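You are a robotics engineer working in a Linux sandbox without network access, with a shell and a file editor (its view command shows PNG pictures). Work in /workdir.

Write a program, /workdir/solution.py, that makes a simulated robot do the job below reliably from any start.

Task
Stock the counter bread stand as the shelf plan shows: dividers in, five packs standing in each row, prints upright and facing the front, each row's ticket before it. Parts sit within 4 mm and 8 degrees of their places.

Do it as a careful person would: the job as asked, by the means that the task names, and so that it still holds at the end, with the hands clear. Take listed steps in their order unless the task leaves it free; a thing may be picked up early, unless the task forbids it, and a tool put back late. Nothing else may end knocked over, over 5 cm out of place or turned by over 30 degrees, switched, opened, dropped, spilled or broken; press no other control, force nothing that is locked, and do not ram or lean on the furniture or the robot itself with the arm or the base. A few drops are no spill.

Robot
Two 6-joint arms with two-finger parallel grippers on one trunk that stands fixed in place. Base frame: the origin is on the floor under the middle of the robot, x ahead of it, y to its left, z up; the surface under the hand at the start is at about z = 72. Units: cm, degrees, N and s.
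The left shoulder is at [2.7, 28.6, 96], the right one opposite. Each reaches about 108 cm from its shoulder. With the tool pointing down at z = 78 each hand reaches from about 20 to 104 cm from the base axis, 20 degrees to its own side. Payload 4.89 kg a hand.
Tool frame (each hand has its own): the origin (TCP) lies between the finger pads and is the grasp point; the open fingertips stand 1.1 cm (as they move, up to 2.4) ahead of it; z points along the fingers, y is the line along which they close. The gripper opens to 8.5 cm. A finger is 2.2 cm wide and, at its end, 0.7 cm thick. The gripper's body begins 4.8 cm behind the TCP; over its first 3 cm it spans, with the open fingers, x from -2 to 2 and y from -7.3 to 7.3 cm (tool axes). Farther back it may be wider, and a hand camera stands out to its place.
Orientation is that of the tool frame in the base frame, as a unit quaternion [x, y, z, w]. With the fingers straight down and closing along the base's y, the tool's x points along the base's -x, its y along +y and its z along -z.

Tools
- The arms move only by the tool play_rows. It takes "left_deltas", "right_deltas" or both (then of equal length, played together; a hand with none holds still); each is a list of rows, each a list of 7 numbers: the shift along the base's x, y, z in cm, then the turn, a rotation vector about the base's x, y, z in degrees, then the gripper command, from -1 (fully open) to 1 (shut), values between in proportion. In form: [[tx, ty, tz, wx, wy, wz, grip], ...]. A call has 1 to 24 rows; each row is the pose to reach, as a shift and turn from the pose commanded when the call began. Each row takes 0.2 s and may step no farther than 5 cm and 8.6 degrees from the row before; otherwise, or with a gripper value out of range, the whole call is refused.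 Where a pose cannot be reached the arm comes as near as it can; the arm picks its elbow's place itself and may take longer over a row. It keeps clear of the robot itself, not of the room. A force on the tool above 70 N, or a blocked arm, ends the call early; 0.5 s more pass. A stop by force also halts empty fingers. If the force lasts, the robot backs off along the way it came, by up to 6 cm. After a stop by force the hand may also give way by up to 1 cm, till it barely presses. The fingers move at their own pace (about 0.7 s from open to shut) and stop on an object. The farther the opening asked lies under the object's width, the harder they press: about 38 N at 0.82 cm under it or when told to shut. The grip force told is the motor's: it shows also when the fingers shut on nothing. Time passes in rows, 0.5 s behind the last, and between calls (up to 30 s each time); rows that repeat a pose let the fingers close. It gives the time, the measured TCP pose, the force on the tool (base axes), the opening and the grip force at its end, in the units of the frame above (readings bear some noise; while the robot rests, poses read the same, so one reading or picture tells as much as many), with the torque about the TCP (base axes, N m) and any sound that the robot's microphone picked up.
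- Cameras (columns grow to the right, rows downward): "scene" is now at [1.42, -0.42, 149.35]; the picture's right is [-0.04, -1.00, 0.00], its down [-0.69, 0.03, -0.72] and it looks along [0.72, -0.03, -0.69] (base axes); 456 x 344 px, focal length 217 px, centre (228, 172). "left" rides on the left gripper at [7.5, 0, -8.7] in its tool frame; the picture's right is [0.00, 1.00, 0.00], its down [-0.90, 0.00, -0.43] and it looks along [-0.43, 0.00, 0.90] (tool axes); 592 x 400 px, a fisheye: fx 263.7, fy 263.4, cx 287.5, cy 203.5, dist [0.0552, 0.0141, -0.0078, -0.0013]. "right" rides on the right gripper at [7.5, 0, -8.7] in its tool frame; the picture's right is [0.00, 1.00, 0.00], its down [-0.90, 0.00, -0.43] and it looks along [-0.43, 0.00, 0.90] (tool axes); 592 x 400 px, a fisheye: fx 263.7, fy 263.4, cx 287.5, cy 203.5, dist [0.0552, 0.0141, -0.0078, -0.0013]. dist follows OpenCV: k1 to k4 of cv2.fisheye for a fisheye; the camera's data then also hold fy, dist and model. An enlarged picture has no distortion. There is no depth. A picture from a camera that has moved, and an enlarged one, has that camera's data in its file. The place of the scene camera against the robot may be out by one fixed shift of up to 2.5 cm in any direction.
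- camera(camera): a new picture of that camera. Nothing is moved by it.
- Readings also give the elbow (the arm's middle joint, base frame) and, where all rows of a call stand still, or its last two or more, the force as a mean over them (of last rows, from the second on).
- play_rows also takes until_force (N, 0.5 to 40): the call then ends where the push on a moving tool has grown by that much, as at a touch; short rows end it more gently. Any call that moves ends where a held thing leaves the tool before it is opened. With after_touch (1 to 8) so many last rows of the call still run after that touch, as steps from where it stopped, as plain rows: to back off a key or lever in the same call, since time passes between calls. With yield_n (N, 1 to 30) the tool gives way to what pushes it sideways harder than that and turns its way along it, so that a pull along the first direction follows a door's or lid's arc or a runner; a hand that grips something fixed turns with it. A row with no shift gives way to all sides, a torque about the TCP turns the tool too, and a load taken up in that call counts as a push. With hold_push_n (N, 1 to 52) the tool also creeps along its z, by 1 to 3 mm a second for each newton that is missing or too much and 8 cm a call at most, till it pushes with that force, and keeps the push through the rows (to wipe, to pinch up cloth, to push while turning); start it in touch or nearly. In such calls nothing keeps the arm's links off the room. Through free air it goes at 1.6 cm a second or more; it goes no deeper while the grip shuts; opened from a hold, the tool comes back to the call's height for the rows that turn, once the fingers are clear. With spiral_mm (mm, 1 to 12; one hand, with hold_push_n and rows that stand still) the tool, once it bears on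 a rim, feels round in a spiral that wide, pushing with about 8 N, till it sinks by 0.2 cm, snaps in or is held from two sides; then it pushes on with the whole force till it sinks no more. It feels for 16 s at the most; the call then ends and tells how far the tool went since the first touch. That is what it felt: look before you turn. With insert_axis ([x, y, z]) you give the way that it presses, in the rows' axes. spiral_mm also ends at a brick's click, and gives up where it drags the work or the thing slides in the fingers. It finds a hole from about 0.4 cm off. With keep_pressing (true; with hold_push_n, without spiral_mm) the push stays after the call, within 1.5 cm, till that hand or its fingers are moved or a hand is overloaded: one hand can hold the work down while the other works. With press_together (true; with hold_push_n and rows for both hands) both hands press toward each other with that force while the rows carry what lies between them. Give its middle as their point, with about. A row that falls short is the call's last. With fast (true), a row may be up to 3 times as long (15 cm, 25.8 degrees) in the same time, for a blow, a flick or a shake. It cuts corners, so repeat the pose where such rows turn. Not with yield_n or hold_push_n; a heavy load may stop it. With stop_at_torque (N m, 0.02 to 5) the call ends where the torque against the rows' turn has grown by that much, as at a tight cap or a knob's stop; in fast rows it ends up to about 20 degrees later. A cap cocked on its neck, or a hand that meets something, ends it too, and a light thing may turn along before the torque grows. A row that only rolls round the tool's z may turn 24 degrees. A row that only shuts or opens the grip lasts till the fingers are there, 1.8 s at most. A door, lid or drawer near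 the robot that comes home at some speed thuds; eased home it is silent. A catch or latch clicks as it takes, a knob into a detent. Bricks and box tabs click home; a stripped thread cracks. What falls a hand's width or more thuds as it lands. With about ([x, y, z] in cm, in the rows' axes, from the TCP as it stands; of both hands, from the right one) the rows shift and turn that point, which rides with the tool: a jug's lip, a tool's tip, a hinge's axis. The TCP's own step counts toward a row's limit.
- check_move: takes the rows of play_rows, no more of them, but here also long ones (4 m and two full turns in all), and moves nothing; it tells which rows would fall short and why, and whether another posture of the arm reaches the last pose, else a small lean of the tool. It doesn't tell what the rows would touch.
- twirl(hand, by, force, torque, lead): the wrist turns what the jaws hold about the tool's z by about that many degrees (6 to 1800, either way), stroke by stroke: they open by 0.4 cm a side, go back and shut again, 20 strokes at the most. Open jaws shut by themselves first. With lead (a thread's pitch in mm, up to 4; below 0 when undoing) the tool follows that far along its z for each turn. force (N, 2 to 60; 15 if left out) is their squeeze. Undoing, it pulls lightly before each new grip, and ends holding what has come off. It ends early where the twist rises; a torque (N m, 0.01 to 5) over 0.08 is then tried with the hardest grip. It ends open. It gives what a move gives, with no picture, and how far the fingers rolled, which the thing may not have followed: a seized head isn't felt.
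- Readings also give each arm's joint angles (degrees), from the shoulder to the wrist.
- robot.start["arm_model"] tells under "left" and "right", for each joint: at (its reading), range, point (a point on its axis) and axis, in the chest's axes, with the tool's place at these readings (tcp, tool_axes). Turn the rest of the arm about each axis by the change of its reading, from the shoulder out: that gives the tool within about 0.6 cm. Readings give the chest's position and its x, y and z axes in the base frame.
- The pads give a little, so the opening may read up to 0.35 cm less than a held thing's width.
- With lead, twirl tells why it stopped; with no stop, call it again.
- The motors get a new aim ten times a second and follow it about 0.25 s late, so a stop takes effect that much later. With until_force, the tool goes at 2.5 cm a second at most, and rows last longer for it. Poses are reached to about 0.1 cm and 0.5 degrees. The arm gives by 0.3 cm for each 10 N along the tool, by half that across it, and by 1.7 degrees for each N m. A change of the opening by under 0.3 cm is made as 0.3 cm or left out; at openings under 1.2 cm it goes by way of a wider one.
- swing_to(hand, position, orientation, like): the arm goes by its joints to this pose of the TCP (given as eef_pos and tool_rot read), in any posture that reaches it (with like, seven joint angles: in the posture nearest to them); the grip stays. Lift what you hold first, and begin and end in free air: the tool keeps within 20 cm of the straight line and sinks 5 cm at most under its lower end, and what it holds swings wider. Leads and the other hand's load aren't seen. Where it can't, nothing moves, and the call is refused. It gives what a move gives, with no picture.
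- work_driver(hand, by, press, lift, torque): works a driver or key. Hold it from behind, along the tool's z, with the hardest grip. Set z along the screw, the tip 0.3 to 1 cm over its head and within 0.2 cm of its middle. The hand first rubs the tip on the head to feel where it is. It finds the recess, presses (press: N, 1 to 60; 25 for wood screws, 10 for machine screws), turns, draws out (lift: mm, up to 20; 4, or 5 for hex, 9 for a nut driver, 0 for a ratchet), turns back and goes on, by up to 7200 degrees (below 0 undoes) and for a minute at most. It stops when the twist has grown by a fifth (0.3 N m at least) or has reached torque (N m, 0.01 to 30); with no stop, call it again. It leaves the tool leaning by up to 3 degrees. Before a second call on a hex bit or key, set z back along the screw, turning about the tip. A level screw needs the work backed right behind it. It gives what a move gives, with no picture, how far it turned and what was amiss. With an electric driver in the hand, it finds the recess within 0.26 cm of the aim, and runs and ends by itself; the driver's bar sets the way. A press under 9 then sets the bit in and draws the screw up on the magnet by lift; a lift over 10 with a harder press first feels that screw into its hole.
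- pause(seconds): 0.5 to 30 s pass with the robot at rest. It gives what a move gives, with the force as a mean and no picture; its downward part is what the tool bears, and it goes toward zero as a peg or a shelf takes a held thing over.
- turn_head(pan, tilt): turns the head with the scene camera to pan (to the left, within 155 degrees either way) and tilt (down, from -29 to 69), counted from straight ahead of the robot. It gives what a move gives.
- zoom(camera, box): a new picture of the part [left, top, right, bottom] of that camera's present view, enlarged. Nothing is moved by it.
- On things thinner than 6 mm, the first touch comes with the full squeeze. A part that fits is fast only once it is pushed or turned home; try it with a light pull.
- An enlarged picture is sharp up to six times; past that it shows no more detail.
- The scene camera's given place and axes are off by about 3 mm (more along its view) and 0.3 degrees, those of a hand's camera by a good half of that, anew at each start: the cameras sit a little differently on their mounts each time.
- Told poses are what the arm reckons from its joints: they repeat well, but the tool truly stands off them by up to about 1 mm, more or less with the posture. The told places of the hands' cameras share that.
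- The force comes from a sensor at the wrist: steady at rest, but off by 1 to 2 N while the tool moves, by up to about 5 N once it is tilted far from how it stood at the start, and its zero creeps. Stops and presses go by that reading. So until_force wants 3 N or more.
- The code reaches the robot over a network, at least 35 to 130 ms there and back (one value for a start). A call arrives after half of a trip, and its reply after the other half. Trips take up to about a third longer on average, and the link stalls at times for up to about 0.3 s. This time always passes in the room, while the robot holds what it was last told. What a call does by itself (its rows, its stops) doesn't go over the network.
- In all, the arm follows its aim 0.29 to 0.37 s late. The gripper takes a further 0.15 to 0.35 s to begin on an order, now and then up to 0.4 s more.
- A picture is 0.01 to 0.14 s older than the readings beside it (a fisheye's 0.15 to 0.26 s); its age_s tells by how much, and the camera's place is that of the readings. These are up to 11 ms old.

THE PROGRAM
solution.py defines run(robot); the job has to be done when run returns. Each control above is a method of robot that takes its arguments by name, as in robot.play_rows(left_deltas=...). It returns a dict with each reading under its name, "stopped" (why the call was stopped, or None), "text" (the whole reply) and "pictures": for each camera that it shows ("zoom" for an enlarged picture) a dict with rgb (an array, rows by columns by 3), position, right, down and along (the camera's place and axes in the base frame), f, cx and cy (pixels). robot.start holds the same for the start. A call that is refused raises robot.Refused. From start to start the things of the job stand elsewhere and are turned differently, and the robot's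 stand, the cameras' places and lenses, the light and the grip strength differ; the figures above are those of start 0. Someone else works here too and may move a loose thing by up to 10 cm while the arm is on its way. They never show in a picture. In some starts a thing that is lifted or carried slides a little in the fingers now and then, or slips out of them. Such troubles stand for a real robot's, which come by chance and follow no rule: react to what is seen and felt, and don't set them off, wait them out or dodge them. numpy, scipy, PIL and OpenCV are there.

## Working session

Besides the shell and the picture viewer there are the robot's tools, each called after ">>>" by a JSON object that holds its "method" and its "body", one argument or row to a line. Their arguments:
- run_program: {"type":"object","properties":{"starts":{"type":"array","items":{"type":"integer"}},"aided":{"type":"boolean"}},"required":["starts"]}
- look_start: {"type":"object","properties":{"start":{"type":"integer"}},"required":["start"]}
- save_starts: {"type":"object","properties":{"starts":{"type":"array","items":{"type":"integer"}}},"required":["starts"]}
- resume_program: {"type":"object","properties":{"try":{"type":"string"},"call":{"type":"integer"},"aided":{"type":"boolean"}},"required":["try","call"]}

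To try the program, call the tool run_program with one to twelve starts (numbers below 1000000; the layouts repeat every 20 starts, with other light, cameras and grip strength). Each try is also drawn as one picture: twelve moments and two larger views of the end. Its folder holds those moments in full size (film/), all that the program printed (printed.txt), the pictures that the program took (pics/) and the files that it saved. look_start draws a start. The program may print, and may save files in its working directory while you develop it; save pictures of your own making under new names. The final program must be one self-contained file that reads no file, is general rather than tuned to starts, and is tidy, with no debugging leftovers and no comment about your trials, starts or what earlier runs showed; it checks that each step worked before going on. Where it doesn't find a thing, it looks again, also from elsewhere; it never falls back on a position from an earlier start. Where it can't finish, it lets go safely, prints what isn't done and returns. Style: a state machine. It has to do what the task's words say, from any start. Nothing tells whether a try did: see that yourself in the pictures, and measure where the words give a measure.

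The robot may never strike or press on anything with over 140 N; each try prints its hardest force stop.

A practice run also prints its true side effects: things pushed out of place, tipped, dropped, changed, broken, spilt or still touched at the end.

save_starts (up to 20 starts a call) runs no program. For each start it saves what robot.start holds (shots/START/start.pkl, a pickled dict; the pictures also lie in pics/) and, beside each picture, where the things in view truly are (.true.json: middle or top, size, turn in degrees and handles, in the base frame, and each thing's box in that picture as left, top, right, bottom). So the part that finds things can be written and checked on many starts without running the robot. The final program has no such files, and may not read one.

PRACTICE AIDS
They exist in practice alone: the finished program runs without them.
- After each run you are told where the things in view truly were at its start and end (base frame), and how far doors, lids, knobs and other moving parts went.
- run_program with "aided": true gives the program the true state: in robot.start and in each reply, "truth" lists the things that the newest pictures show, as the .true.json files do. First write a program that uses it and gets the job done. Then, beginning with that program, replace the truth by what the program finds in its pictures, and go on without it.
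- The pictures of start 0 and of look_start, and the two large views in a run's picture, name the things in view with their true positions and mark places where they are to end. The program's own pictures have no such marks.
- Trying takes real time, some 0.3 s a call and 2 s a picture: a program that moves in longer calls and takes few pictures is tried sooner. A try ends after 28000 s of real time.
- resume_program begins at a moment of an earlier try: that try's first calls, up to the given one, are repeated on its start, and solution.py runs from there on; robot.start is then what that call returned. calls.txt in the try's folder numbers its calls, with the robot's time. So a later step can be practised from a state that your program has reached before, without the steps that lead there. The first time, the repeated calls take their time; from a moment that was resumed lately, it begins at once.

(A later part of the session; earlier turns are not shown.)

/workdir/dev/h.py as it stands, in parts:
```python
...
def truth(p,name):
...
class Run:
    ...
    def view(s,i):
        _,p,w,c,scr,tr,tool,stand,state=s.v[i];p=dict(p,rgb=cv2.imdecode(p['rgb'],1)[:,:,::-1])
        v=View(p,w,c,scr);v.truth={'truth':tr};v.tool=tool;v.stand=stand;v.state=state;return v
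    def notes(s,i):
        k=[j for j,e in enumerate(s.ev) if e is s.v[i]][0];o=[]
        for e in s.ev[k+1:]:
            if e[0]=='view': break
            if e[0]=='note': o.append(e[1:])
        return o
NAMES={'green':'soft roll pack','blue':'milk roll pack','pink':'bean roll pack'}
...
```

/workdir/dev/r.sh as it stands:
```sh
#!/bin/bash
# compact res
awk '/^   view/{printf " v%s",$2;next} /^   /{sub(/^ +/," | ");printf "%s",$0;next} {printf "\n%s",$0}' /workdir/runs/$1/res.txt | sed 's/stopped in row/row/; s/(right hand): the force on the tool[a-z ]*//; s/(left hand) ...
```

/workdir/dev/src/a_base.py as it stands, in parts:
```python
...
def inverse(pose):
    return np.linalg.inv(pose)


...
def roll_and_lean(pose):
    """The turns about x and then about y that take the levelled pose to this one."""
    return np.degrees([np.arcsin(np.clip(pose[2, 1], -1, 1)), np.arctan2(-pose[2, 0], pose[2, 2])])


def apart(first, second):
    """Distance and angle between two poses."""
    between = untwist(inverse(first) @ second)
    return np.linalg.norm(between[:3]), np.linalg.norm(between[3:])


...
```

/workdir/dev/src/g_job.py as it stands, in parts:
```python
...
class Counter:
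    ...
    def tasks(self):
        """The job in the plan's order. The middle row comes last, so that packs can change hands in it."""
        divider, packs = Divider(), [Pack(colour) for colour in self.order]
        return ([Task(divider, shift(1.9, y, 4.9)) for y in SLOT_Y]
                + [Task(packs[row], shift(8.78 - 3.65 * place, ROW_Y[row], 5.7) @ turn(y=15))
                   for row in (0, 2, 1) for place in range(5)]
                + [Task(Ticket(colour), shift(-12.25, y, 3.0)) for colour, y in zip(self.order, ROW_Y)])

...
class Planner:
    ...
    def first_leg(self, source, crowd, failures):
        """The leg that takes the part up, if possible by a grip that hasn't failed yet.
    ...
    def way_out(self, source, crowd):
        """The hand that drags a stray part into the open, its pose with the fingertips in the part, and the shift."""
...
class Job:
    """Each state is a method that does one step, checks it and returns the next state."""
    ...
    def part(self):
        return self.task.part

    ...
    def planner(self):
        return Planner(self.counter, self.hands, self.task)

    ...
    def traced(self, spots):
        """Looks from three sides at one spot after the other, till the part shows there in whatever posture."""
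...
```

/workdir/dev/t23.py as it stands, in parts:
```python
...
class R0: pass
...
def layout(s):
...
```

```bash
cd /workdir/dev && cat src/c_vision.py; cat z_log.py; cat x_drop.py; cat x6.py
```

```text
# ---------------------------------------------------------------- finding shapes in pictures

class View:
    """An undistorted picture, its camera's pose, and the boxes (pose, low, high) that hide things in it."""

    def __init__(self, picture, white, correction, screens=()):
        self.pose = frame(picture["right"], picture["along"], picture["position"]) @ correction
        self.focal, self.centre = picture["f"], np.array([picture["cx"], picture["cy"]]) - 0.5
        self.colour = cv2.GaussianBlur((picture["rgb"] / white).astype(np.float32), (0, 0), 0.8)
        self.size = np.array(self.colour.shape[1::-1])
        self.screens = list(screens)
        self.tints, self.masks = {}, {}

    @property
    def eye(self):
        return self.pose[:3, 3]

    def project(self, points):
        local = (np.asarray(points) - self.eye) @ self.pose[:3, :3]
        return self.focal * local[..., :2] / np.maximum(local[..., 2:], 1.0) + self.centre

    def onto(self, pixels, height):
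        """Where the rays through the pixels meet a level plane."""
        rays = (np.asarray(pixels) - self.centre) / self.focal @ self.pose[:3, :2].T + self.pose[:3, 2]
        return self.eye + rays * (height - self.eye[2]) / np.minimum(rays[..., 2:], -1e-3)

    def shows(self, points, screens=()):
        pixels = self.project(points)
        shown = np.all((pixels > 3) & (pixels < self.size - 4), axis=1) & ((points - self.eye) @ self.pose[:3, 2] > 1)
        for pose, low, high in [*self.screens, *screens]:
            eye = apply(inverse(pose), self.eye)
            shares = (np.array([low, high]) - eye)[:, None] / (apply(inverse(pose), points) - eye + 1e-9)
            entry, leave = shares.min(0).max(1), shares.max(0).min(1)
            shown &= (entry > np.minimum(leave, 1)) | (leave < 0)
        return shown

    def tint(self, paint):
        if paint not in self.tints:
            self.tints[paint] = tint(paint, self.colour)
        return self.tints[paint]

    def mask(self, paint):
        if paint not in self.masks:
            self.masks[paint] = np.clip(5 * self.tint(paint) - 2.5, 0, 1)
        return self.masks[paint]

    def painted(self, paint, points):
        """The share of the points that look painted."""
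        return float(sample(self.mask(paint), self.project(points)[None]).mean())

    def draw(self, shape, pose):
        """The shape as a small black and white picture, and the pixel at its top left."""
        pixels = np.clip(self.project(apply(pose, shape.starts)), -self.size, 2 * self.size)
        corner = np.clip(pixels.min(0), 0, self.size).astype(int) - 6
        canvas = np.zeros((np.clip(pixels.max(0), 0, self.size).astype(int) + 7 - corner)[::-1], np.uint8)
        for index in np.flatnonzero(shape.facing(apply(inverse(pose), self.eye))):
            cv2.fillConvexPoly(canvas, (16 * (pixels[shape.owners == index] - corner)).astype(np.int32), 1, shift=4)
        return canvas, corner

    def cover(self, shape, pose):
        """The shape as a black and white picture of the view's size."""
        drawn, corner = self.draw(shape, pose)
        return cv2.warpAffine(drawn, np.column_stack([np.eye(2), corner]), self.size.tolist())

    def spots(self, paint, height, cell):
        """Places on the counter, one to a cell of that size, where the paint shows at that height."""
        points = self.onto(np.argwhere(self.mask(paint)[::2, ::2] > 0.5)[:, ::-1] * 2, height)
        points = points[on_counter(points)]
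        points = points[self.shows(points)]
        _, cells, counts = np.unique(np.round(points[:, :2] / cell), axis=0, return_inverse=True, return_counts=True)
        return [points[cells.ravel() == index].mean(0) for index in np.argsort(-counts) if counts[index] >= 5]


def on_counter(points):
    return (np.abs(points[..., 0] - 80) < 42) & (np.abs(points[..., 1]) < 80)


def sample(image, pixels):
    return cv2.remap(image, pixels.astype(np.float32), None, cv2.INTER_LINEAR, borderMode=cv2.BORDER_REPLICATE)


class Outline:
    """Points on a shape's visible outline, each paired with the nearest edge of its paint in a view."""

    def __init__(self, shape, pose, view, reach, screens=()):
        starts, ends = shape.contour(apply(inverse(pose), view.eye))
        runs = view.project(apply(pose, ends)) - view.project(apply(pose, starts))
        counts = np.clip(np.round(np.linalg.norm(runs, axis=1) / 4), 1, 60).astype(int)
        edge = np.repeat(np.arange(len(counts)), counts)
        shares = (np.arange(len(edge)) - (np.cumsum(counts) - counts)[edge] + 0.5) / counts[edge]
        points = starts[edge] + shares[:, None] * (ends - starts)[edge]
        normals = unit(runs[edge, ::-1] * [-1, 1])
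        pixels = view.project(apply(pose, points))
        canvas, corner = view.draw(shape, pose)
        beside = np.clip(np.round(pixels + 2.2 * normals - corner), 0, np.array(canvas.shape[::-1]) - 1).astype(int)
        kept = view.shows(apply(pose, points), screens) & (canvas[beside[:, 1], beside[:, 0]] == 0)
        self.view, self.count = view, int(kept.sum())
        points, pixels, normals = points[kept], pixels[kept], normals[kept]
        offsets = self.edge_offsets(shape.paint, pixels, normals, reach) if self.count else np.zeros(0)
        found = np.isfinite(offsets)
        self.points, self.normals = points[found], normals[found]
        self.edges = pixels[found] + offsets[found, None] * self.normals

    def edge_offsets(self, paint, pixels, normals, reach):
        """How far out the paint ends at each pixel, or NaN."""
        steps = np.arange(-reach - 2, reach + 3)
        lines = pixels[:, None] + steps[:, None] * normals[:, None]
        colour, painted = sample(self.view.colour, lines), sample(self.view.tint(paint), lines)
        contrast = np.linalg.norm(colour[:, 2:] - colour[:, :-2], axis=2)
        drop = painted[:, :-4] - painted[:, 4:]
        before, peak, after = contrast[:, :-2], contrast[:, 1:-1], contrast[:, 2:]
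        merit = np.where((drop > 0.3) & (peak >= before) & (peak > after) & (peak > 0.03),
                         drop * np.sqrt(peak) / (1 + (steps[2:-2] / reach) ** 2), 0)
        best = np.arange(len(merit)), merit.argmax(1)
        between = 0.5 * (before - after)[best] / np.minimum((before - 2 * peak + after)[best], -1e-6)
        return np.where(merit[best] > 0, steps[2:-2][best[1]] + between, np.nan)

    def misses(self, pose):
        return np.sum((self.view.project(apply(pose, self.points)) - self.edges) * self.normals, axis=1)


Fit = collections.namedtuple("Fit", "pose share")


def fit(shapes, views, guess, spread, screens=(), reaches=(12, 8, 5, 3), hinge=0.0):
    """Lays a shape's outline on the edges in the views, and tells what share of it was found.

    spread says how far the guess may be off along and about its levelled axes, which lie at the hinge's height."""
    pivot = levelled(guess @ shift(z=hinge))
    rest, spread, offset = inverse(pivot) @ guess, np.maximum(spread, 1e-3), np.zeros(6)

    def misses(vector):
        return np.concatenate([outline.misses(pivot @ twist(vector) @ rest) for outline in outlines])

    for reach in reaches:
        outlines = [Outline(shape, pivot @ twist(offset) @ rest, view, reach, screens)
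                    for shape in shapes for view in views]
        for _ in range(3):
            miss = misses(offset)
            slopes = np.column_stack([(misses(offset + 0.01 * axis) - miss) / 0.01 for axis in np.eye(6)])
            weighted = slopes.T / ((reach / 3) ** 2 + miss ** 2) / 4
            offset -= np.linalg.solve(weighted @ slopes + np.diag(spread ** -2), weighted @ miss + offset / spread ** 2)
    found = np.sum(1 / (1 + (1.5 * misses(offset) / reaches[-1]) ** 4))
    return Fit(pivot @ twist(offset) @ rest, found / (sum(outline.count for outline in outlines) + 3))


def slide(shape, view, guess, radius):
    """Shifts a guess sideways, by up to the radius, to where the shape best covers its paint."""
    drawn, corner = view.draw(shape, guess)
    if drawn.sum() < 12:
        return Fit(guess, 0.0)
    rim = cv2.dilate(drawn, np.ones((9, 9), np.uint8)) - drawn
    stencil = (drawn / drawn.sum() - 0.7 * rim / max(rim.sum(), 1)).astype(np.float32)
    middle = apply(guess, shape.middles.mean(0))
    reach = int(radius * view.focal / np.linalg.norm(middle - view.eye)) + 1
    area = cv2.warpAffine(view.mask(shape.paint), np.column_stack([np.eye(2), reach - corner]),
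                          (drawn.shape[1] + 2 * reach, drawn.shape[0] + 2 * reach), flags=cv2.INTER_NEAREST)
    _, cover, _, where = cv2.minMaxLoc(cv2.matchTemplate(area, stencil, cv2.TM_CCORR))
    moved = view.onto(view.project(middle) + where - reach, middle[2])
    return Fit(shift(*(moved - middle)) @ guess, cover)


def best_first(fits):
    return sorted(fits, key=lambda found: -found.share)


def search(shapes, view, guesses, radius, spread, tries=12, plausible=lambda pose: True):
    """Fits the shapes from the most promising guesses; the best fit comes first."""
    chosen = []
    for pose, cover in best_first(slide(shapes[0], view, guess, radius) for guess in guesses):
        if cover < 0.25 or len(chosen) == tries:
            break
        if plausible(pose) and not any(near(pose, other, 1.0, 5) for other in chosen):
            chosen.append(pose)
    fits = (fit(shapes, [view], pose, spread) for pose in chosen)
    return best_first(found for found in fits if plausible(found.pose))


def headed_all_ways(spots, posture, step):
    """Guesses that put the origin of a posture at each spot."""
    return [shift(*spot) @ turn(z=angle) @ posture for spot in spots for angle in range(0, 360, step)]


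# ---------------------------------------------------------------- finding a part in any posture

def evidence(view, skin, known):
    """For each shape of a skin, the log odds that a pixel shows its paint and not just anything in the view.

    Pixels that are hidden, or that a known part (skin, pose) accounts for, tell nothing."""
    tones = np.log(view.colour + 0.05) @ np.array([[1, 0, 0], [-1, 1, 1], [0, -1, 0]], np.float32)
    cell = np.array([0.03, 0.03, 0.1])
    cells = tuple(np.clip(tones / cell + 40, 0, 79).astype(int).transpose(2, 0, 1))
    counts = np.zeros((80, 80, 80))
    np.add.at(counts, cells, 1)
    usual = ndimage.gaussian_filter(counts, 1)[cells] / counts.sum() / cell.prod()
    grid = np.stack(np.meshgrid(*(np.arange(2, size, 4) for size in view.size)), axis=-1)
    shown = view.shows(view.onto(grid, TABLE_Z + 3).reshape(-1, 3)).reshape(grid.shape[:2])
    shown = cv2.resize(shown.astype(np.float32), view.size.tolist())
    odds = []
    for shape in skin:
        tone, spread = np.array(TONES[shape.paint], np.float32)
        likely = sum(share * np.exp(-0.5 * np.sum(((tones - tone * (faded, faded, 1)) / spread) ** 2, axis=2))
                     for faded, share in ((1, 0.65), (0.7, 0.25), (0.45, 0.1))) / (2.5 * spread).prod()
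        taken = [view.cover(other, pose) for others, pose in known for other in others if other.paint == shape.paint]
        most = np.where(cv2.dilate(sum(taken, np.zeros(shown.shape)), np.ones((15, 15))) > 0, 0, 3.5)
        odds.append(shown * np.minimum(np.log(0.2 + 0.8 * likely / usual), most).astype(np.float32))
    return odds


def likeness(skin, views, odds, poses):
    """The evidence for each pose, added up over the visible area of the skin. Film shows only where it is edge-on."""
    total = np.zeros(len(poses))
    for view, maps in zip(views, odds):
        local = (inverse(view.pose)[:3] @ poses).astype(np.float32)
        sight = -np.einsum("nij,ni->nj", local[..., :3], unit(local[..., 3]))
        for shape, image in zip(skin, maps):
            points = local[..., :3] @ shape.middles.T.astype(np.float32) + local[..., 3:]
            pixels = view.focal * (points[:, :2] / points[:, 2:]).transpose(0, 2, 1) + view.centre
            seen = sight @ shape.areas.T
            if shape.paint == "film":
                seen = 0.35 * np.linalg.norm(shape.areas, axis=1) - np.abs(seen)
            total += np.sum(sample(image, pixels) * np.maximum(seen, 0), axis=1)
    return total / len(views)


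def locate(skin, views, guesses, known=()):
    """The pose that the views speak for most, bred from the guesses; it is none of the known ones."""
    def rated(poses):
        places = poses[:, :3, 3]
        free = np.all([np.linalg.norm(places - pose[:3, 3], axis=1) > 3 for _, pose in known], axis=0)
        lowest = places[:, 2] + np.min(poses[:, 2, :3] @ surface.T, axis=1)
        return np.where(free, likeness(skin, views, odds, poses) - 20 * np.maximum(TABLE_Z - 0.2 - lowest, 0), -100)

    chance, poses = np.random.default_rng(0), np.array(guesses)
    surface = np.concatenate([shape.middles for shape in skin])
    sharp = [evidence(view, skin, known) for view in views]
    for blur, stride, kept, brood in ((7, 1.0, 500, 12), (4, 0.6, 150, 16), (2.5, 0.3, 30, 30), (2, 0.1, 6, 100)):
        odds = [[cv2.GaussianBlur(image, (0, 0), blur) for image in maps] for maps in sharp]
        poses = poses[np.argsort(-rated(poses))]
        _, firsts = np.unique(np.round(poses[:, :3, [1, 3]] / (stride, 3 * stride)), axis=0, return_index=True)
        poses = poses[np.sort(firsts)[:kept]]
        for _ in range(7):
            changes = [np.eye(4), turn(x=180), turn(y=180), turn(z=180),
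                       *map(twist, chance.normal(0, stride, (brood - 4, 6)) * [0.6, 0.6, 0.6, 10, 18, 10])]
            offspring = poses[:, None] @ np.array(changes)
            scores = rated(offspring.reshape(-1, 4, 4)).reshape(len(poses), -1)
            poses = offspring[np.arange(len(poses)), scores.argmax(1)]
    return Fit(poses[scores.max(1).argmax()], scores.max())


def woodwork(views, spot):
    """Points in the low cartons and racks round a spot."""
    tops = filled(shift(*spot[:2], TABLE_Z + 2.2), (-13, -13, -0.1), (13, 13, 0.1))
    votes = 0
    for view in views:
        wooden = cv2.morphologyEx(view.tint("wood"), cv2.MORPH_CLOSE, np.ones((9, 9), np.uint8))
        votes += np.where(sample(wooden, view.project(tops)[None])[0] > 0.3, 1, -1) * view.shows(tops)
    return np.concatenate([tops[votes > 0] - depth * UP for depth in (0, 0.5, 1, 1.5, 2)])


def strewn(spot, radius, count=30000):
    """Poses in all postures round a spot."""
    chance, poses = np.random.default_rng(0), np.tile(np.eye(4), (count, 1, 1))
    poses[:, :3, :3] = Rotation.from_quat(chance.normal(size=(count, 4))).as_matrix()
    poses[:, :2, 3] = spot[:2] + chance.normal(0, radius / 2, (count, 2))
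    poses[:, 2, 3] = spot[2] + chance.uniform(-3, 6, count)
    return poses




# ======== DEV LOGGER
import pickle,time,traceback
_EV=[];_OUT=[None];_J=[None];_TR=[None]
np.set_printoptions(suppress=True,precision=2,linewidth=200)
_N={'divider':'divider','green pack':'soft roll pack','blue pack':'milk roll pack','pink pack':'bean roll pack','green ticket':'soft roll ticket','blue ticket':'milk roll ticket','pink ticket':'bean roll ticket'}
def _truth(name):
    o=[]
    for t in _TR[0] or []:
        if name in t['name']:
            P=shift(*t['centre'])@turn(z=t['yaw']+90)
            if 'stand' in t['name']: P[2,3]=72
            o.append((P,t))
    return o
def _w(*a):
    if _OUT[0] is None: _OUT[0]=open('res.txt','w')
    print(*[round(float(x),2) if isinstance(x,(float,np.floating)) else x for x in a],file=_OUT[0],flush=True)
def note(tag,*a):
    _EV.append(('note',tag,a))
    if tag=='stand':
        T=_truth('stand');P=a[1];_w('   stand',a[0],untwist(inverse(T[0][0])@P)[[0,1,2,5]] if T else (P[:3,3],round(heading(P),1)))
    elif tag=='part':
        P=a[2];T=sorted(_truth(_N[a[0]]),key=lambda t:apart(t[0],P)[0]);S=_J[0].counter.stand;r=untwist(inverse(levelled(P))@P)[3:5]
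        e=''
        if T and apart(T[0][0],P)[0]<3: e='err %s dyaw %.1f truetilt %s'%(levelled(P)[:3,:3].T@(P-T[0][0])[:3,3],(heading(P)-heading(T[0][0])+90)%180-90,T[0][1]['tilt'])
        _w('   part',a[0],float(a[1]),'at',(inverse(S)@P)[:3,3],'roll,lean',r.round(1),'yaw %.1f'%heading(inverse(S)@P),e)
    elif tag in('in','sag'): _w('  ',tag,*a,_near())
    else: _w('  ',tag,*a)
def _near():
    J=_J[0];T=sorted(_truth(_N[J.part.name]),key=lambda t:apart(t[0],J.hand.pose)[0]);S=_truth('stand')
    if not T or not S: return ''
    S=shift(*S[0][0][:3,3])@turn(z=heading(J.counter.stand));P,t=T[0]
    return 'TRUE %s y%d t%d h%s'%((inverse(S)@P)[:3,3],heading(inverse(S)@P),t['tilt'],t['foot_top_z'])
class _Proxy:
    def __init__(s,r): s.r=r;s.start=r.start;s.Refused=r.Refused;s.n=0;_TR[0]=r.start.get('truth')
    def __getattr__(s,name):
        def f(**k):
            r=getattr(s.r,name)(**k);s.n+=1
            if r.get('truth'): _TR[0]=r['truth']
            _EV.append(('call',s.n,name,{a:b for a,b in r.items() if a not in('pictures','text')},[a for a in k]))
            if r.get('stopped'): _w('   STOP call',s.n,r['stopped'][:60],*[(r[h+'_eef_pos'],r[h+'_wrist_force']) for h in('left','right') if h+'_deltas' in k],_near() if 'left the tool' in r['stopped'] else '')
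            if 'thud' in r['text']: _w('   THUD call',s.n)
            return r
        return f
_vi=View.__init__
def _view(s,picture,white,correction,screens=()):
    _vi(s,picture,white,correction,screens)
    if not np.isscalar(white):
        _EV.append(('view',dict(picture,rgb=cv2.imencode('.jpg',picture['rgb'][:,:,::-1],[1,96,cv2.IMWRITE_JPEG_SAMPLING_FACTOR,cv2.IMWRITE_JPEG_SAMPLING_FACTOR_444])[1]),white,correction,list(screens),_TR[0],_J[0].hand.pose,_J[0].counter.stand,_J[0].state))
        _w('   view',sum(e[0]=='view' for e in _EV)-1)
def run(robot):
    View.__init__=_view
    p=_Proxy(robot);job=_J[0]=Job(p);t0=time.time();job.state=''
    import inspect
    src=inspect.getsource(Job) if False else None
    names=[n for n in vars(Job) if not n.startswith('_')];names=names[names.index('prepare'):]
    def wrap(n,f):
        def g(*a):
            job.state=n
            _w(n,job.part.name if job.todo else '',len(job.counter.placed),'call',p.n,'t',job.link.readings.get('time_s'),*a);_EV.append(('state',n));return f(*a)
        g.__name__=n;return g
    for n in names: setattr(job,n,wrap(n,getattr(job,n)))
    try: job.run()
    except Exception: _w(traceback.format_exc());print('CRASH')
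    finally:
        try:
            if job.counter.stand is not None:
                v=job.scene.look(apply(job.counter.stand,[(x,y,z) for x in(-15,14) for y in(-20,20) for z in(0,10)]))
                cv2.imwrite('end.png',np.clip(v.colour[:,:,::-1]*200,0,255).astype(np.uint8))
                if _TR[0]:
                    S=_truth('stand')[0][0]
                    for n in _N.values(): _w('END',n,*['(%.1f %.1f %.1f y%d t%d)'%(*(inverse(S)@P)[:3,3],heading(inverse(S)@P),t['tilt']) for P,t in _truth(n)])
        except Exception: _w(traceback.format_exc())
        _w('real',time.time()-t0);pickle.dump(_EV,open('log.pkl','wb'))

# ---- DEV: injected drops
_RNG=[None];_PLAN=[None]
def _plan(job):
    if _PLAN[0] is None:
        r=_RNG[0]=np.random.default_rng(int(job.link.robot.start['pictures']['scene']['rgb'].sum())+SEED)
        _PLAN[0]=WHEN(r);_w('   dropplan',_PLAN[0])
    return _PLAN[0]
AT=lambda r,L:r.uniform(1,12) if r.random()<.6 else r.uniform(10,25)
_carry=Job.carry
def _dcarry(self):
    k=20-len(self.todo)
    if k not in _plan(self): return _carry(self)
    _PLAN[0].remove(k);r=_RNG[0];hand=self.hand
    hand.go(shift(z=3)@hand.pose,1)
    def play(poses,opening=None,**o):
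        d=np.cumsum([apart(a,b)[0] for a,b in zip([hand.pose]+poses,poses)])
        at=AT(r,d[-1])
        j=min(int(np.searchsorted(d,at)),20);origin=hand.pose;g=[1-2*x/FULL_OPENING for x in(hand.asked,self.leg.grip.width+.9)]
        rows=[[*(p-origin)[:3,3].tolist(),*untwist(p@inverse(origin))[3:].tolist(),g[i>=j]] for i,p in enumerate((poses+poses[-1:]*3)[:j+3])]
        self.link.call('play_rows',**{hand.side+'_deltas':rows});self.link.call('pause',seconds=1);hand.grip(hand.asked);_w('   DROP',at,d[-1]);return 'x'
    hand.play=lambda *a,**k:(hand.__dict__.pop('play'),play(*a,**k))[1]
    hand.travel(self.lookout())
    return self.lost
Job.carry=_dcarry
SEED=3
WHEN=lambda r:[2,4,7,9,12,13,14]
AT=lambda r,L:r.uniform(7,14)
_tasks=Counter.tasks
Counter.tasks=lambda s:(lambda T:T[:12]+T[17:]+T[12:17])(_tasks(s))
_choose=Job.choose
Job.choose=lambda s:None if len(s.todo)<=5 else _choose(s)
```

```bash
cd /workdir/dev && cat t47.py; cat e.sh; cat s.py; ls ../; ls ../tries 2>/dev/null | tail -8
```

```text
# offline: replay traces of a run through traced + planner.  t47.py RUN [idx..]
_m5=__name__;__name__='x'
exec(open('t23.py').read())
for run in sys.argv[1].split(','):
  R=Run(run);s=int(run.split('start')[1])%20;C,H,src=layout(s);r=R0();r.start=H[0].link.readings
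  for i,e in enumerate(R.v):
    n=[x[1] for x in R.notes(i) if x[0]=='part']
    if not n or e[8] not in('trace','check_offer') or (sys.argv[2:] and str(i) not in sys.argv[2:]): continue
    J=Job(r);J.counter=C;C.stand=e[7];T=C.tasks();k=[t.part.name for t in T].index(n[0][0]);J.todo=T[k:];C.placed=T[:2]
    V=iter([R.view(j) for j in(i-2,i-1,i)]);J.views_of=lambda *a:[next(V)];P0=n[0][2]
    if 'pack' in n[0][0]: J.loose[J.part]=[t for t in truth(R.view(i).truth,NAMES[J.part.colour]) if apart(t,P0)[0]>3]
    t0=time.time()
    if not J.traced([P0[:3,3]*[1,1,0]+[2,2,75 if e[8]=='trace' else 102]]): print(i,'none');continue
    o=''
    if e[8]=='trace':
        leg=J.planner().first_leg(J.seen,J.crowd,J.failures);G=J.part.grips+J.part.edge_grips
        o='cost %.1f g%s aside %.1f'%(leg.cost,leg.grip and G.index(leg.grip),leg.aside)
        if leg.in_the_air: pl=J.planner();o+=' taker %d'%G.index(pl.take_over(leg,pl.grips_beside(leg.grip)).grip)
    print(run[9:],i,n[0][0],J.seen[:3,3].round(),roll_and_lean(J.seen).round(),len(J.crowd),o,'%.0fs'%(time.time()-t0),flush=True)
#!/bin/bash
# episodes from lost to tick_off, compact
./r.sh $1 | awk -v N=${2:-14} '/^lost/&&!on{on=1;n=0;print "--"} /^(tick_off|give_up)/{if(on)print $1;on=0} on&&n++<N&&!/^(judge|enter|release|lost|choose|verify|lean|carry[a-z 0-9.]*$)/{print}' | sed -E 's/^([a-z_]+) (divider|[a-z]+ [a-z]+) [0-9]+ call ([0-9]+) t [0-9.]+/\1@\3/; s/\| stand [0-9.]+ \[[^]]*\]//; s/part (divider|[a-z]+ [a-z]+)/\1/; s/roll,lean/rl/; s/truetilt/tt/; s/STOP call/STOP/g; s/([0-9]\.[0-9])[0-9]/\1/g; s/  */ /g' | cut -c1-${3:-200}
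# event summary
import re,sys,glob
import numpy as np
for d in sorted(glob.glob(f'/workdir/runs/{sys.argv[1]}_start*')):
    o=[];st=None;L=[];cnt={}
    for l in open(d+'/res.txt'):
        if l.startswith('END'): 
            L+=[90-int(x) for x in re.findall(r't(\d+)\)',l) if 'pack' in l];continue
        if l[0]!=' ':
            w=l.split();st=w[0];cnt[st]=cnt.get(st,0)+1
            if 'call' in w: k=w[w.index('call')-1]
            if st in('back_out','lost','give_up','Traceback'): o.append(f'{st}@{k}')
            continue
        m=re.match(r' +part (\w+ ?\w*) (\S+) at \[(.*?)\] roll,lean \[(.*?)\]',l)
        if m and st=='align':
            z=float(m[3].split()[2])
            if z<14.0 or float(m[2])<.4: o.append(f'slide@{k}:{14.4-z:.1f}/{m[2]}')
        if l.split()[0]=='sag' and float(l.split()[1])>.7: o.append(f'sag@{k}:'+l.split()[1])
        if 'THUD' in l: o.append(f'THUD@{k}')
        if 'STOP' in l and st not in('perch','feel_wall','insert') and not(st=='grasp' and 'left the' in l): o.append(f'stop:{st}@{k}')
    print(d[14:],'find',cnt.get('find'),'appr',cnt.get('approach'),'grasp',cnt.get('grasp'),'lean',min(L,default=0),max(L,default=0),'|',*o[:int(sys.argv[2]) if len(sys.argv)>2 else 14])
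dev
pics
runs
shots
solution.py
start0
```

```bash
cd /workdir/dev && cat > t54.py <<'E'
# offline: replay traces through traced + planner + way_out
_m5=__name__;__name__='x'
exec(open('t23.py').read())
for run in sys.argv[1].split(','):
  R=Run(run);s=int(run.split('start')[1])%20;C,H,src=layout(s);r=R0();r.start=H[0].link.readings
  for i,e in enumerate(R.v):
    n=[x[1] for x in R.notes(i) if x[0]=='part']
    if not n or e[8] not in('trace',) or (sys.argv[2:] and str(i) not in sys.argv[2:]): continue
    J=Job(r);J.counter=C;C.stand=e[7];T=C.tasks();k=[t.part.name for t in T].index(n[0][0]);J.todo=T[k:];C.placed=T[:2]
    V=iter([R.view(j) for j in(i-2,i-1,i)]);J.views_of=lambda *a:[next(V)];P0=n[0][2]
    if 'pack' in n[0][0]: J.loose[J.part]=[t for t in truth(R.view(i).truth,NAMES[J.part.colour]) if apart(t,P0)[0]>3]
    t0=time.time()
    if not J.traced([P0[:3,3]*[1,1,0]+[2,2,75]]): print(i,'none');continue
    t1=time.time();pl=J.planner();leg=pl.first_leg(J.seen,J.crowd,J.failures);G=J.part.grips+J.part.edge_grips
    t2=time.time();o='cost %.1f g%s aside %.1f touches %.0f'%(leg.cost,leg.grip and G.index(leg.grip),leg.aside,leg.touches)
    if leg.grip not in J.part.grips:
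        h,tool,way=pl.way_out(J.seen,J.crowd);o+=' way %s'%(None if h is None else (way[:2,3].round(1),(inverse(C.stand)@way@J.seen)[:2,3].round()),)
    print(run[9:],i,n[0][0],(inverse(C.stand)@J.seen)[:3,3].round(),roll_and_lean(J.seen).round(),len(J.crowd),o,'%.0f %.0f %.0fs'%(t1-t0,t2-t1,time.time()-t2),flush=True)
E
export OMP_NUM_THREADS=1; (timeout 550 python t54.py 032_start11,032_start5 > /tmp/o1 2>&1 &  timeout 550 python t54.py 032_start13,032_start19 > /tmp/o2 2>&1; wait); cat /tmp/o1 /tmp/o2
```

```text
11 23 green pack [-17. -20.   2.] [  4. -88.] 15910 cost 12.2 g34 aside 0.0 touches 0 way (array([-5.2,  3. ]), array([-22., -17.])) 4 1 1s
11 37 green pack [ -3. -30.   4.] [ -1. -10.] 19301 cost 1.5 g0 aside -0.9 touches 0 4 0 0s
11 53 pink pack [-9. 28.  4.] [-19. -35.] 17033 cost 2.0 g0 aside 0.0 touches 0 4 1 0s
11 64 pink pack [ 3. 31.  5.] [-19.  65.] 22101 cost 12.7 g20 aside 0.0 touches 4 way (array([2.6, 1.5]), array([ 6., 33.])) 3 1 1s
11 67 pink pack [ 2. 31.  4.] [-6. 88.] 22785 cost 11.4 g29 aside 0.0 touches 2 way (array([3., 0.]), array([ 5., 31.])) 3 1 1s
11 70 pink pack [ 1. 30.  4.] [-6. 89.] 21620 cost 11.2 g29 aside 0.0 touches 1 way (array([3., 0.]), array([ 4., 30.])) 3 1 1s
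11 92 green ticket [ 15. -34.   0.] [  0. -90.] 6338 cost 9.3 g25 aside 0.0 touches 0 way (array([-1.5, -2.6]), array([ 14., -36.])) 2 0 0s
105 none
11 146 blue ticket [ 5. 50.  3.] [-43. -35.] 4934 cost 2.4 g2 aside 0.0 touches 0 1 0 0s
11 149 blue ticket [ 5. 51.  4.] [-59. -85.] 4456 cost 3.9 g5 aside 0.0 touches 1 1 0 0s
11 152 blue ticket [ 5. 51.  4.] [-58. -85.] 4581 cost 3.9 g5 aside 0.0 touches 1 1 0 0s
11 155 blue ticket [ 5. 50.  4.] [-43. -43.] 4860 cost 2.5 g2 aside 0.0 touches 0 1 0 0s
11 158 blue ticket [ 5. 50.  4.] [-43. -44.] 4767 cost 2.5 g2 aside 0.0 touches 0 1 0 0s
11 161 blue ticket [ 5. 50.  4.] [-43. -43.] 4685 cost 2.5 g2 aside 0.0 touches 0 1 0 0s
11 164 blue ticket [ 4. 50.  4.] [-43. -44.] 4747 cost 2.5 g2 aside 0.0 touches 0 1 0 0s
11 167 blue ticket [ 4. 50.  4.] [-43. -44.] 4837 cost 2.5 g0 aside 0.0 touches 1 1 0 0s
11 170 blue ticket [ 4. 50.  4.] [-43. -43.] 4765 cost 2.5 g2 aside 0.0 touches 0 1 0 0s
11 173 blue ticket [ 4. 50.  4.] [-42. -44.] 4742 cost 2.5 g0 aside 0.0 touches 1 1 0 0s
11 176 blue ticket [ 3. 50.  4.] [-43. -43.] 4762 cost 2.5 g2 aside 0.0 touches 0 1 0 0s
11 179 blue ticket [ 3. 51.  4.] [-52. -53.] 4509 cost 3.0 g4 aside 0.0 touches 0 1 0 0s
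11 182 blue ticket [ 3. 50.  4.] [-42. -41.] 4850 cost 2.4 g0 aside 0.0 touches 1 1 0 0s
11 185 blue ticket [ 3. 50.  4.] [-42. -42.] 4762 cost 2.5 g0 aside 0.0 touches 1 1 0 0s
11 188 blue ticket [ 3. 50.  4.] [-42. -43.] 4742 cost 2.5 g2 aside 0.0 touches 0 1 0 0s
11 191 blue ticket [ 3. 50.  4.] [-42. -44.] 4730 cost 2.5 g2 aside 0.0 touches 0 1 0 0s
11 194 blue ticket [ 3. 50.  4.] [-44. -45.] 4708 cost 2.6 g2 aside 0.0 touches 0 1 0 0s
11 197 blue ticket [ 2. 50.  4.] [-42. -44.] 4817 cost 2.5 g0 aside 0.0 touches 1 1 0 0s
11 200 blue ticket [ 2. 50.  4.] [-51. -55.] 4592 cost 3.0 g4 aside 0.0 touches 0 1 0 0s
11 205 pink ticket [ 16. -19.   0.] [  5. -85.] 22640 cost 12.2 g24 aside 0.0 touches 10 way (array([1.5, 2.6]), array([ 17., -16.])) 1 0 0s
207 none
11 210 pink ticket [ 18. -16.   2.] [ -2. -41.] 30462 cost inf gNone aside 0.0 touches 0 way (array([0., 3.]), array([ 18., -13.])) 1 0 0s
11 213 pink ticket [ 18. -14.   2.] [ 57. -89.] 31449 cost inf gNone aside 0.0 touches 0 way (array([2.6, 1.5]), array([ 20., -12.])) 1 0 0s
11 216 pink ticket [ 18. -10.   2.] [ 57. -84.] 35703 cost inf gNone aside 0.0 touches 0 way (array([2.6, 1.5]), array([20., -9.])) 1 0 0s
5 20 green pack [-13. -29.   4.] [-3. 12.] 13365 cost 0.4 g0 aside 0.0 touches 0 2 0 0s
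5 31 green pack [ -3. -26.   5.] [15. -4.] 23676 cost 0.9 g0 aside 0.0 touches 0 2 0 0s
5 47 pink pack [-2. 32.  4.] [ 1. 20.] 17959 cost 1.2 g0 aside 0.0 touches 3 3 1 0s
5 58 pink pack [ 8. 36.  4.] [ 1. 22.] 17950 cost 3.4 g8 aside 0.0 touches 0 3 0 0s
5 76 green ticket [ 15. -35.   0.] [ -1. -92.] 5957 cost 10.2 g24 aside 0.0 touches 0 way (array([-1.5, -2.6]), array([ 13., -38.])) 2 0 0s
5 86 blue ticket [ 23. -26.   0.] [  1. -90.] 28213 cost 9.5 g25 aside 0.0 touches 0 way (array([-2.6, -1.5]), array([ 21., -27.])) 1 0 0s
5 96 pink ticket [ 16. -29.   0.] [  0. -91.] 14899 cost 9.7 g25 aside 0.0 touches 0 way (array([1.5, 2.6]), array([ 18., -27.])) 1 0 0s
13 28 green pack [-21. -30.   4.] [-1.  0.] 10440 cost 1.3 g0 aside 0.0 touches 2 4 0 0s
13 39 green pack [-16. -29.   4.] [  2. -91.] 14212 cost 11.0 g37 aside 0.0 touches 0 way (array([-1.5,  2.6]), array([-17., -26.])) 3 2 1s
13 58 pink pack [-1. 32.  4.] [ 5. 17.] 21960 cost 9.7 g3 aside 0.9 touches 43 4 1 0s
13 69 pink pack [-1. 28.  5.] [-18.   7.] 24708 cost 2.3 g1 aside 0.0 touches 0 3 0 0s
13 85 green ticket [  4. -44.   0.] [  1. -90.] 3515 cost 9.2 g25 aside 0.0 touches 0 way (array([-1.5, -2.6]), array([  2., -47.])) 2 0 0s
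13 98 blue ticket [  6. -30.   0.] [ -0. -90.] 18751 cost 9.5 g25 aside 0.0 touches 0 way (array([0., 3.]), array([  6., -27.])) 1 1 0s
108 none
19 20 green pack [-16. -26.   2.] [ -3. -87.] 11954 cost 19.0 g37 aside 0.0 touches 48 way (array([-3.,  0.]), array([-19., -26.])) 4 1 0s
19 23 green pack [-19. -26.   2.] [ -4. -90.] 8472 cost 11.1 g37 aside 0.0 touches 0 way (array([0., 3.]), array([-19., -23.])) 3 1 0s
19 37 green pack [  0. -27.   5.] [12. 14.] 22182 cost 1.0 g0 aside 0.0 touches 1 3 0 0s
19 54 pink pack [16. 30.  4.] [-1. 46.] 32113 cost inf gNone aside 0.0 touches 0 way (array([-0., -3.]), array([16., 27.])) 3 0 0s
19 65 pink pack [ 5. 29.  4.] [-12. -42.] 19711 cost 2.5 g4 aside 0.0 touches 1 2 0 0s
19 81 green ticket [ 13. -39.   0.] [ -1. -92.] 5821 cost 9.4 g25 aside 0.0 touches 0 way (array([-1.5, -2.6]), array([ 11., -41.])) 2 0 0s
91 none
19 98 pink ticket [ 22. -35.   3.] [ 3. -2.] 6692 cost 1.9 g7 aside 0.0 touches 0 1 0 0s
```

```bash
cd /workdir/dev && cat t23.py | head -40; cat lib0.py | head -60; ls ../runs | tail -30 | tr '\n' ' '; cat q.py; cat r.sh
```

```text
# offline planning over all layouts
exec(open('/workdir/dev/h.py').read())
import json
class R0: pass
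def plan_pose(s):
    f=f'/tmp/plan{s}.pkl'
    if os.path.exists(f): return pickle.load(open(f,'rb'))
    for d in sorted(glob.glob('/workdir/runs/0[1-9]*_start*/log.pkl'))[::-1]:
        if int(d.split('start')[1].split('/')[0])%20==s:
            try:
                for e in Run(d.split('/')[3]).v:
                    for b in e[4]:
                        if tuple(b[1])[1]<-20: pickle.dump(b[0],open(f,'wb'));return b[0]
            except Exception: pass
def layout(s):
    r=R0();r.start=pickle.load(open(f'/workdir/shots/{s}/start.pkl','rb'));link=Link(r);H=[Hand(link,x) for x in('left','right')]
    T={}
    for c in ('scene','left','right'):
        for t in json.load(open(f'/workdir/shots/{s}/pics/000_{c}.true.json'))['things']: T[t['name'],tuple(t['centre'])]=t
    p={'truth':list(T.values())};C=Counter();C.stand=S=truth(p,'stand')[0];C.order=COLOURS;C.plan=plan_pose(s)
    if C.plan is None:
        q={10:(92.2,-15.2,-6),11:(97.2,3.3,2)}.get(s,(S[0,3]+21,S[1,3]+3,0));C.plan=shift(q[0],q[1],72.1)@turn(z=q[2])@PLAN_LEAN
    m=truth(p,'milk roll pack')[0];g=truth(p,'soft roll pack')[0];tk=truth(p,'soft roll ticket')[0]
    col=lambda m,y=0:[levelled(m)@shift(5.17*k,y)@turn(y=15) for k in range(5)]
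    return C,H,truth(p,'divider')[:2]+col(g)+col(m,-12.5)+col(m)+[tk,tk@shift(y=15.2),tk@shift(y=7.6)]
if __name__=='__main__':
  rng=np.random.default_rng(int(os.environ.get('SEED',0)));J=float(os.environ.get('J',0))
  for s in map(int,sys.argv[1:] or range(20)):
    C,H,src=layout(s);o=[];t0=time.time()
    D=shift(*rng.uniform(-J,J,2));C.stand=D@C.stand;C.plan=D@C.plan
    for task,P in zip(C.tasks(),src):
        w='';P=D@P
        for _ in range(3):
            leg=Planner(C,H,task).first_leg(P,[],collections.Counter())
            if not leg.hand: w+='XXX';break
            w+=leg.hand.side[0]+str([g is leg.grip for g in task.part.grips].index(True))
            if apart(leg.seat,task.seat)[0]<.1: break
            P=C.stand@leg.seat;w+='>'
        o.append(w);C.placed.append(task)
    print(s,*o,'%.1fs'%(time.time()-t0))
import numpy as np, pickle, time
from scipy.spatial.transform import Rotation as Rot
def Rz(a): return Rot.from_euler('z',a,degrees=True).as_matrix()
def Ry(a): return Rot.from_euler('y',a,degrees=True).as_matrix()
def Rx(a): return Rot.from_euler('x',a,degrees=True).as_matrix()
DOWN=np.diag([-1.,1,-1])
class H:
    def __init__(s,robot,side,log):
        s.r=robot;s.side=side;s.log=log;s.last=robot.start;s.sync();s.g=1-2*min(8.5,s.last[side+'_opening'])/8.5
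        if s.last[side+'_grasp_force']>5: s.g=min(1,s.g+0.1)
    def sync(s):
        s.p=np.array(s.last[s.side+'_eef_pos']);s.R=Rot.from_quat(s.last[s.side+'_tool_rot']).as_matrix()
    def get(s,k): return s.last[s.side+'_'+k]
    def move(s,p=None,R=None,w=None,step=4,ang=8,hold=0,tag='',**kw):
        p=s.p if p is None else np.array(p,float);R=s.R if R is None else R
        if w is not None: s.g=float(np.clip(1-2*w/8.5,-1,1))
        d=p-s.p;rv=Rot.from_matrix(R@s.R.T).as_rotvec(degrees=True)
        n=int(max(1,np.ceil(np.linalg.norm(d)/step),np.ceil(np.linalg.norm(rv)/ang)))
        fr=[(i+1)/n for i in range(n)]+[1]*hold;done=0
        while fr:
            c,fr=fr[:24],fr[24:]
            rows=[[*map(float,d*(f-done)),*map(float,rv*(f-done)),s.g] for f in c];done=c[-1]
            t=time.time()
            s.last=s.r.play_rows(**{s.side+'_deltas':rows},**kw)
            if s.last['stopped']: break
        s.p,s.R=p,R
        e=np.array(s.get('eef_pos'))-p
        if s.last['stopped'] or np.linalg.norm(e)>1: s.sync()
        if tag or s.last['stopped'] or np.linalg.norm(e)>0.3: print(tag,s.side[0],s.get('eef_pos'),'err',e.round(2),'F',s.get('wrist_force'),'o',s.get('opening'),'gf',s.get('grasp_force'),(s.last['stopped'] or '')[:18]+(s.last['stopped'] or '')[30:60])
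        return s.last
    def cam_to(s,cpos,target,right):
        a=np.array(target,float)-cpos;a/=np.linalg.norm(a)
        r=np.array(right,float);r-=a*(r@a);r/=np.linalg.norm(r);d=np.cross(a,r)
        C=np.array([[0,1,0],[-.9027,0,-.4303],[-.4303,0,.9027]]).T
        R=np.array([r,d,a]).T@C.T
        R=Rot.from_matrix(R).as_matrix()
        s.move(np.array(cpos)-R@[7.5,0,-8.7],R)
    def pic(s,tag,box=None,cam=None):
        cam=cam or s.side
        r=s.r.camera(camera=cam) if box is None else s.r.zoom(camera=cam,box=[int(b) for b in box])
        p=dict(list(r['pictures'].values())[0]);p['tag']=tag;p['truth']=r.get('truth');p['tcp']=s.get('eef_pos');p['q']=s.get('tool_rot')
        s.log.append(p);return p
def packR(th,lean): return Rz(th)@Ry(lean)   # columns: n, a, up
def toolR(P,sgn,tilt=0):
    z=-P[:,2];x=sgn*P[:,1]
    T=np.array([x,np.cross(z,x),z]).T
    return T@Ry(tilt)
def tr(r,name,k=None):
    t=[t for t in r.get('truth') or [] if name in t['name']]
    return t if k is None else t[k]
def show(r,name):
    print('   TRUTH',[(t['centre'],t['yaw'],t['tilt']) for t in tr(r,name)])
_o=None
def P_(*a):
    global _o
    _o=_o or open('res.txt','w');print(*a,file=_o,flush=True)
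def rel(r,name,S=None):
    s=tr(r,'stand',0);Rs=Rz(s['yaw']+90);c=np.array(s['centre'][:2]+[72])
    return [(*(Rs.T@(np.array(t['centre'])-c)).round(1).tolist(),t['yaw']-s['yaw'],90-t['tilt']) for t in tr(r,name) if np.all(np.abs(Rs.T@(np.array(t['centre'])-c))[:2]<[14,19])]
WIDE=[118,33,458,373];NEAR=[178,110,398,330]
027_start13 027_start19 027_start5 028_start11 028_start13 028_start19 028_start5 029_start11 029_start13 029_start19 029_start5 030_start40 030_start41 030_start42 030_start43 030_start44 030_start45 030_start46 030_start47 030_start48 030_start49 030_start50 030_start51 031_start40 031_start43 031_start51 032_start11 032_start13 032_start19 032_start5 # end errors per start (aided runs)
import re,sys,glob
import numpy as np
for d in sorted(glob.glob(f'/workdir/runs/{sys.argv[1]}_start*')):
    o=[]
    for l in open(d+'/res.txt'):
        if l.startswith('END') and 'pack' in l:
            y0={'soft':12.6,'milk':0,'bean':-12.6}[l.split()[1]]
            P=sorted([tuple(map(float,m)) for m in re.findall(r'\((\S+) (\S+) (\S+) y(\S+) t(\S+)\)',l)],reverse=True)
            P=[p for p in P if abs(p[0])<11 and abs(p[1]-y0)<3]
            o.append(' '.join('%+.0f/%+.0f/%+.0f/%d'%(10*(p[0]-8.68+3.63*k),10*(p[1]-y0),p[3],90-p[4]) for k,p in enumerate(P)))
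    print(d[23:].ljust(3),' | '.join(o))
#!/bin/bash
# compact res
awk '/^   view/{printf " v%s",$2;next} /^   /{sub(/^ +/," | ");printf "%s",$0;next} {printf "\n%s",$0}' /workdir/runs/$1/res.txt | sed 's/stopped in row/row/; s/(right hand): the force on the tool[a-z ]*//; s/(left hand): the force on the tool[a-z ]*//; s/  */ /g'
```

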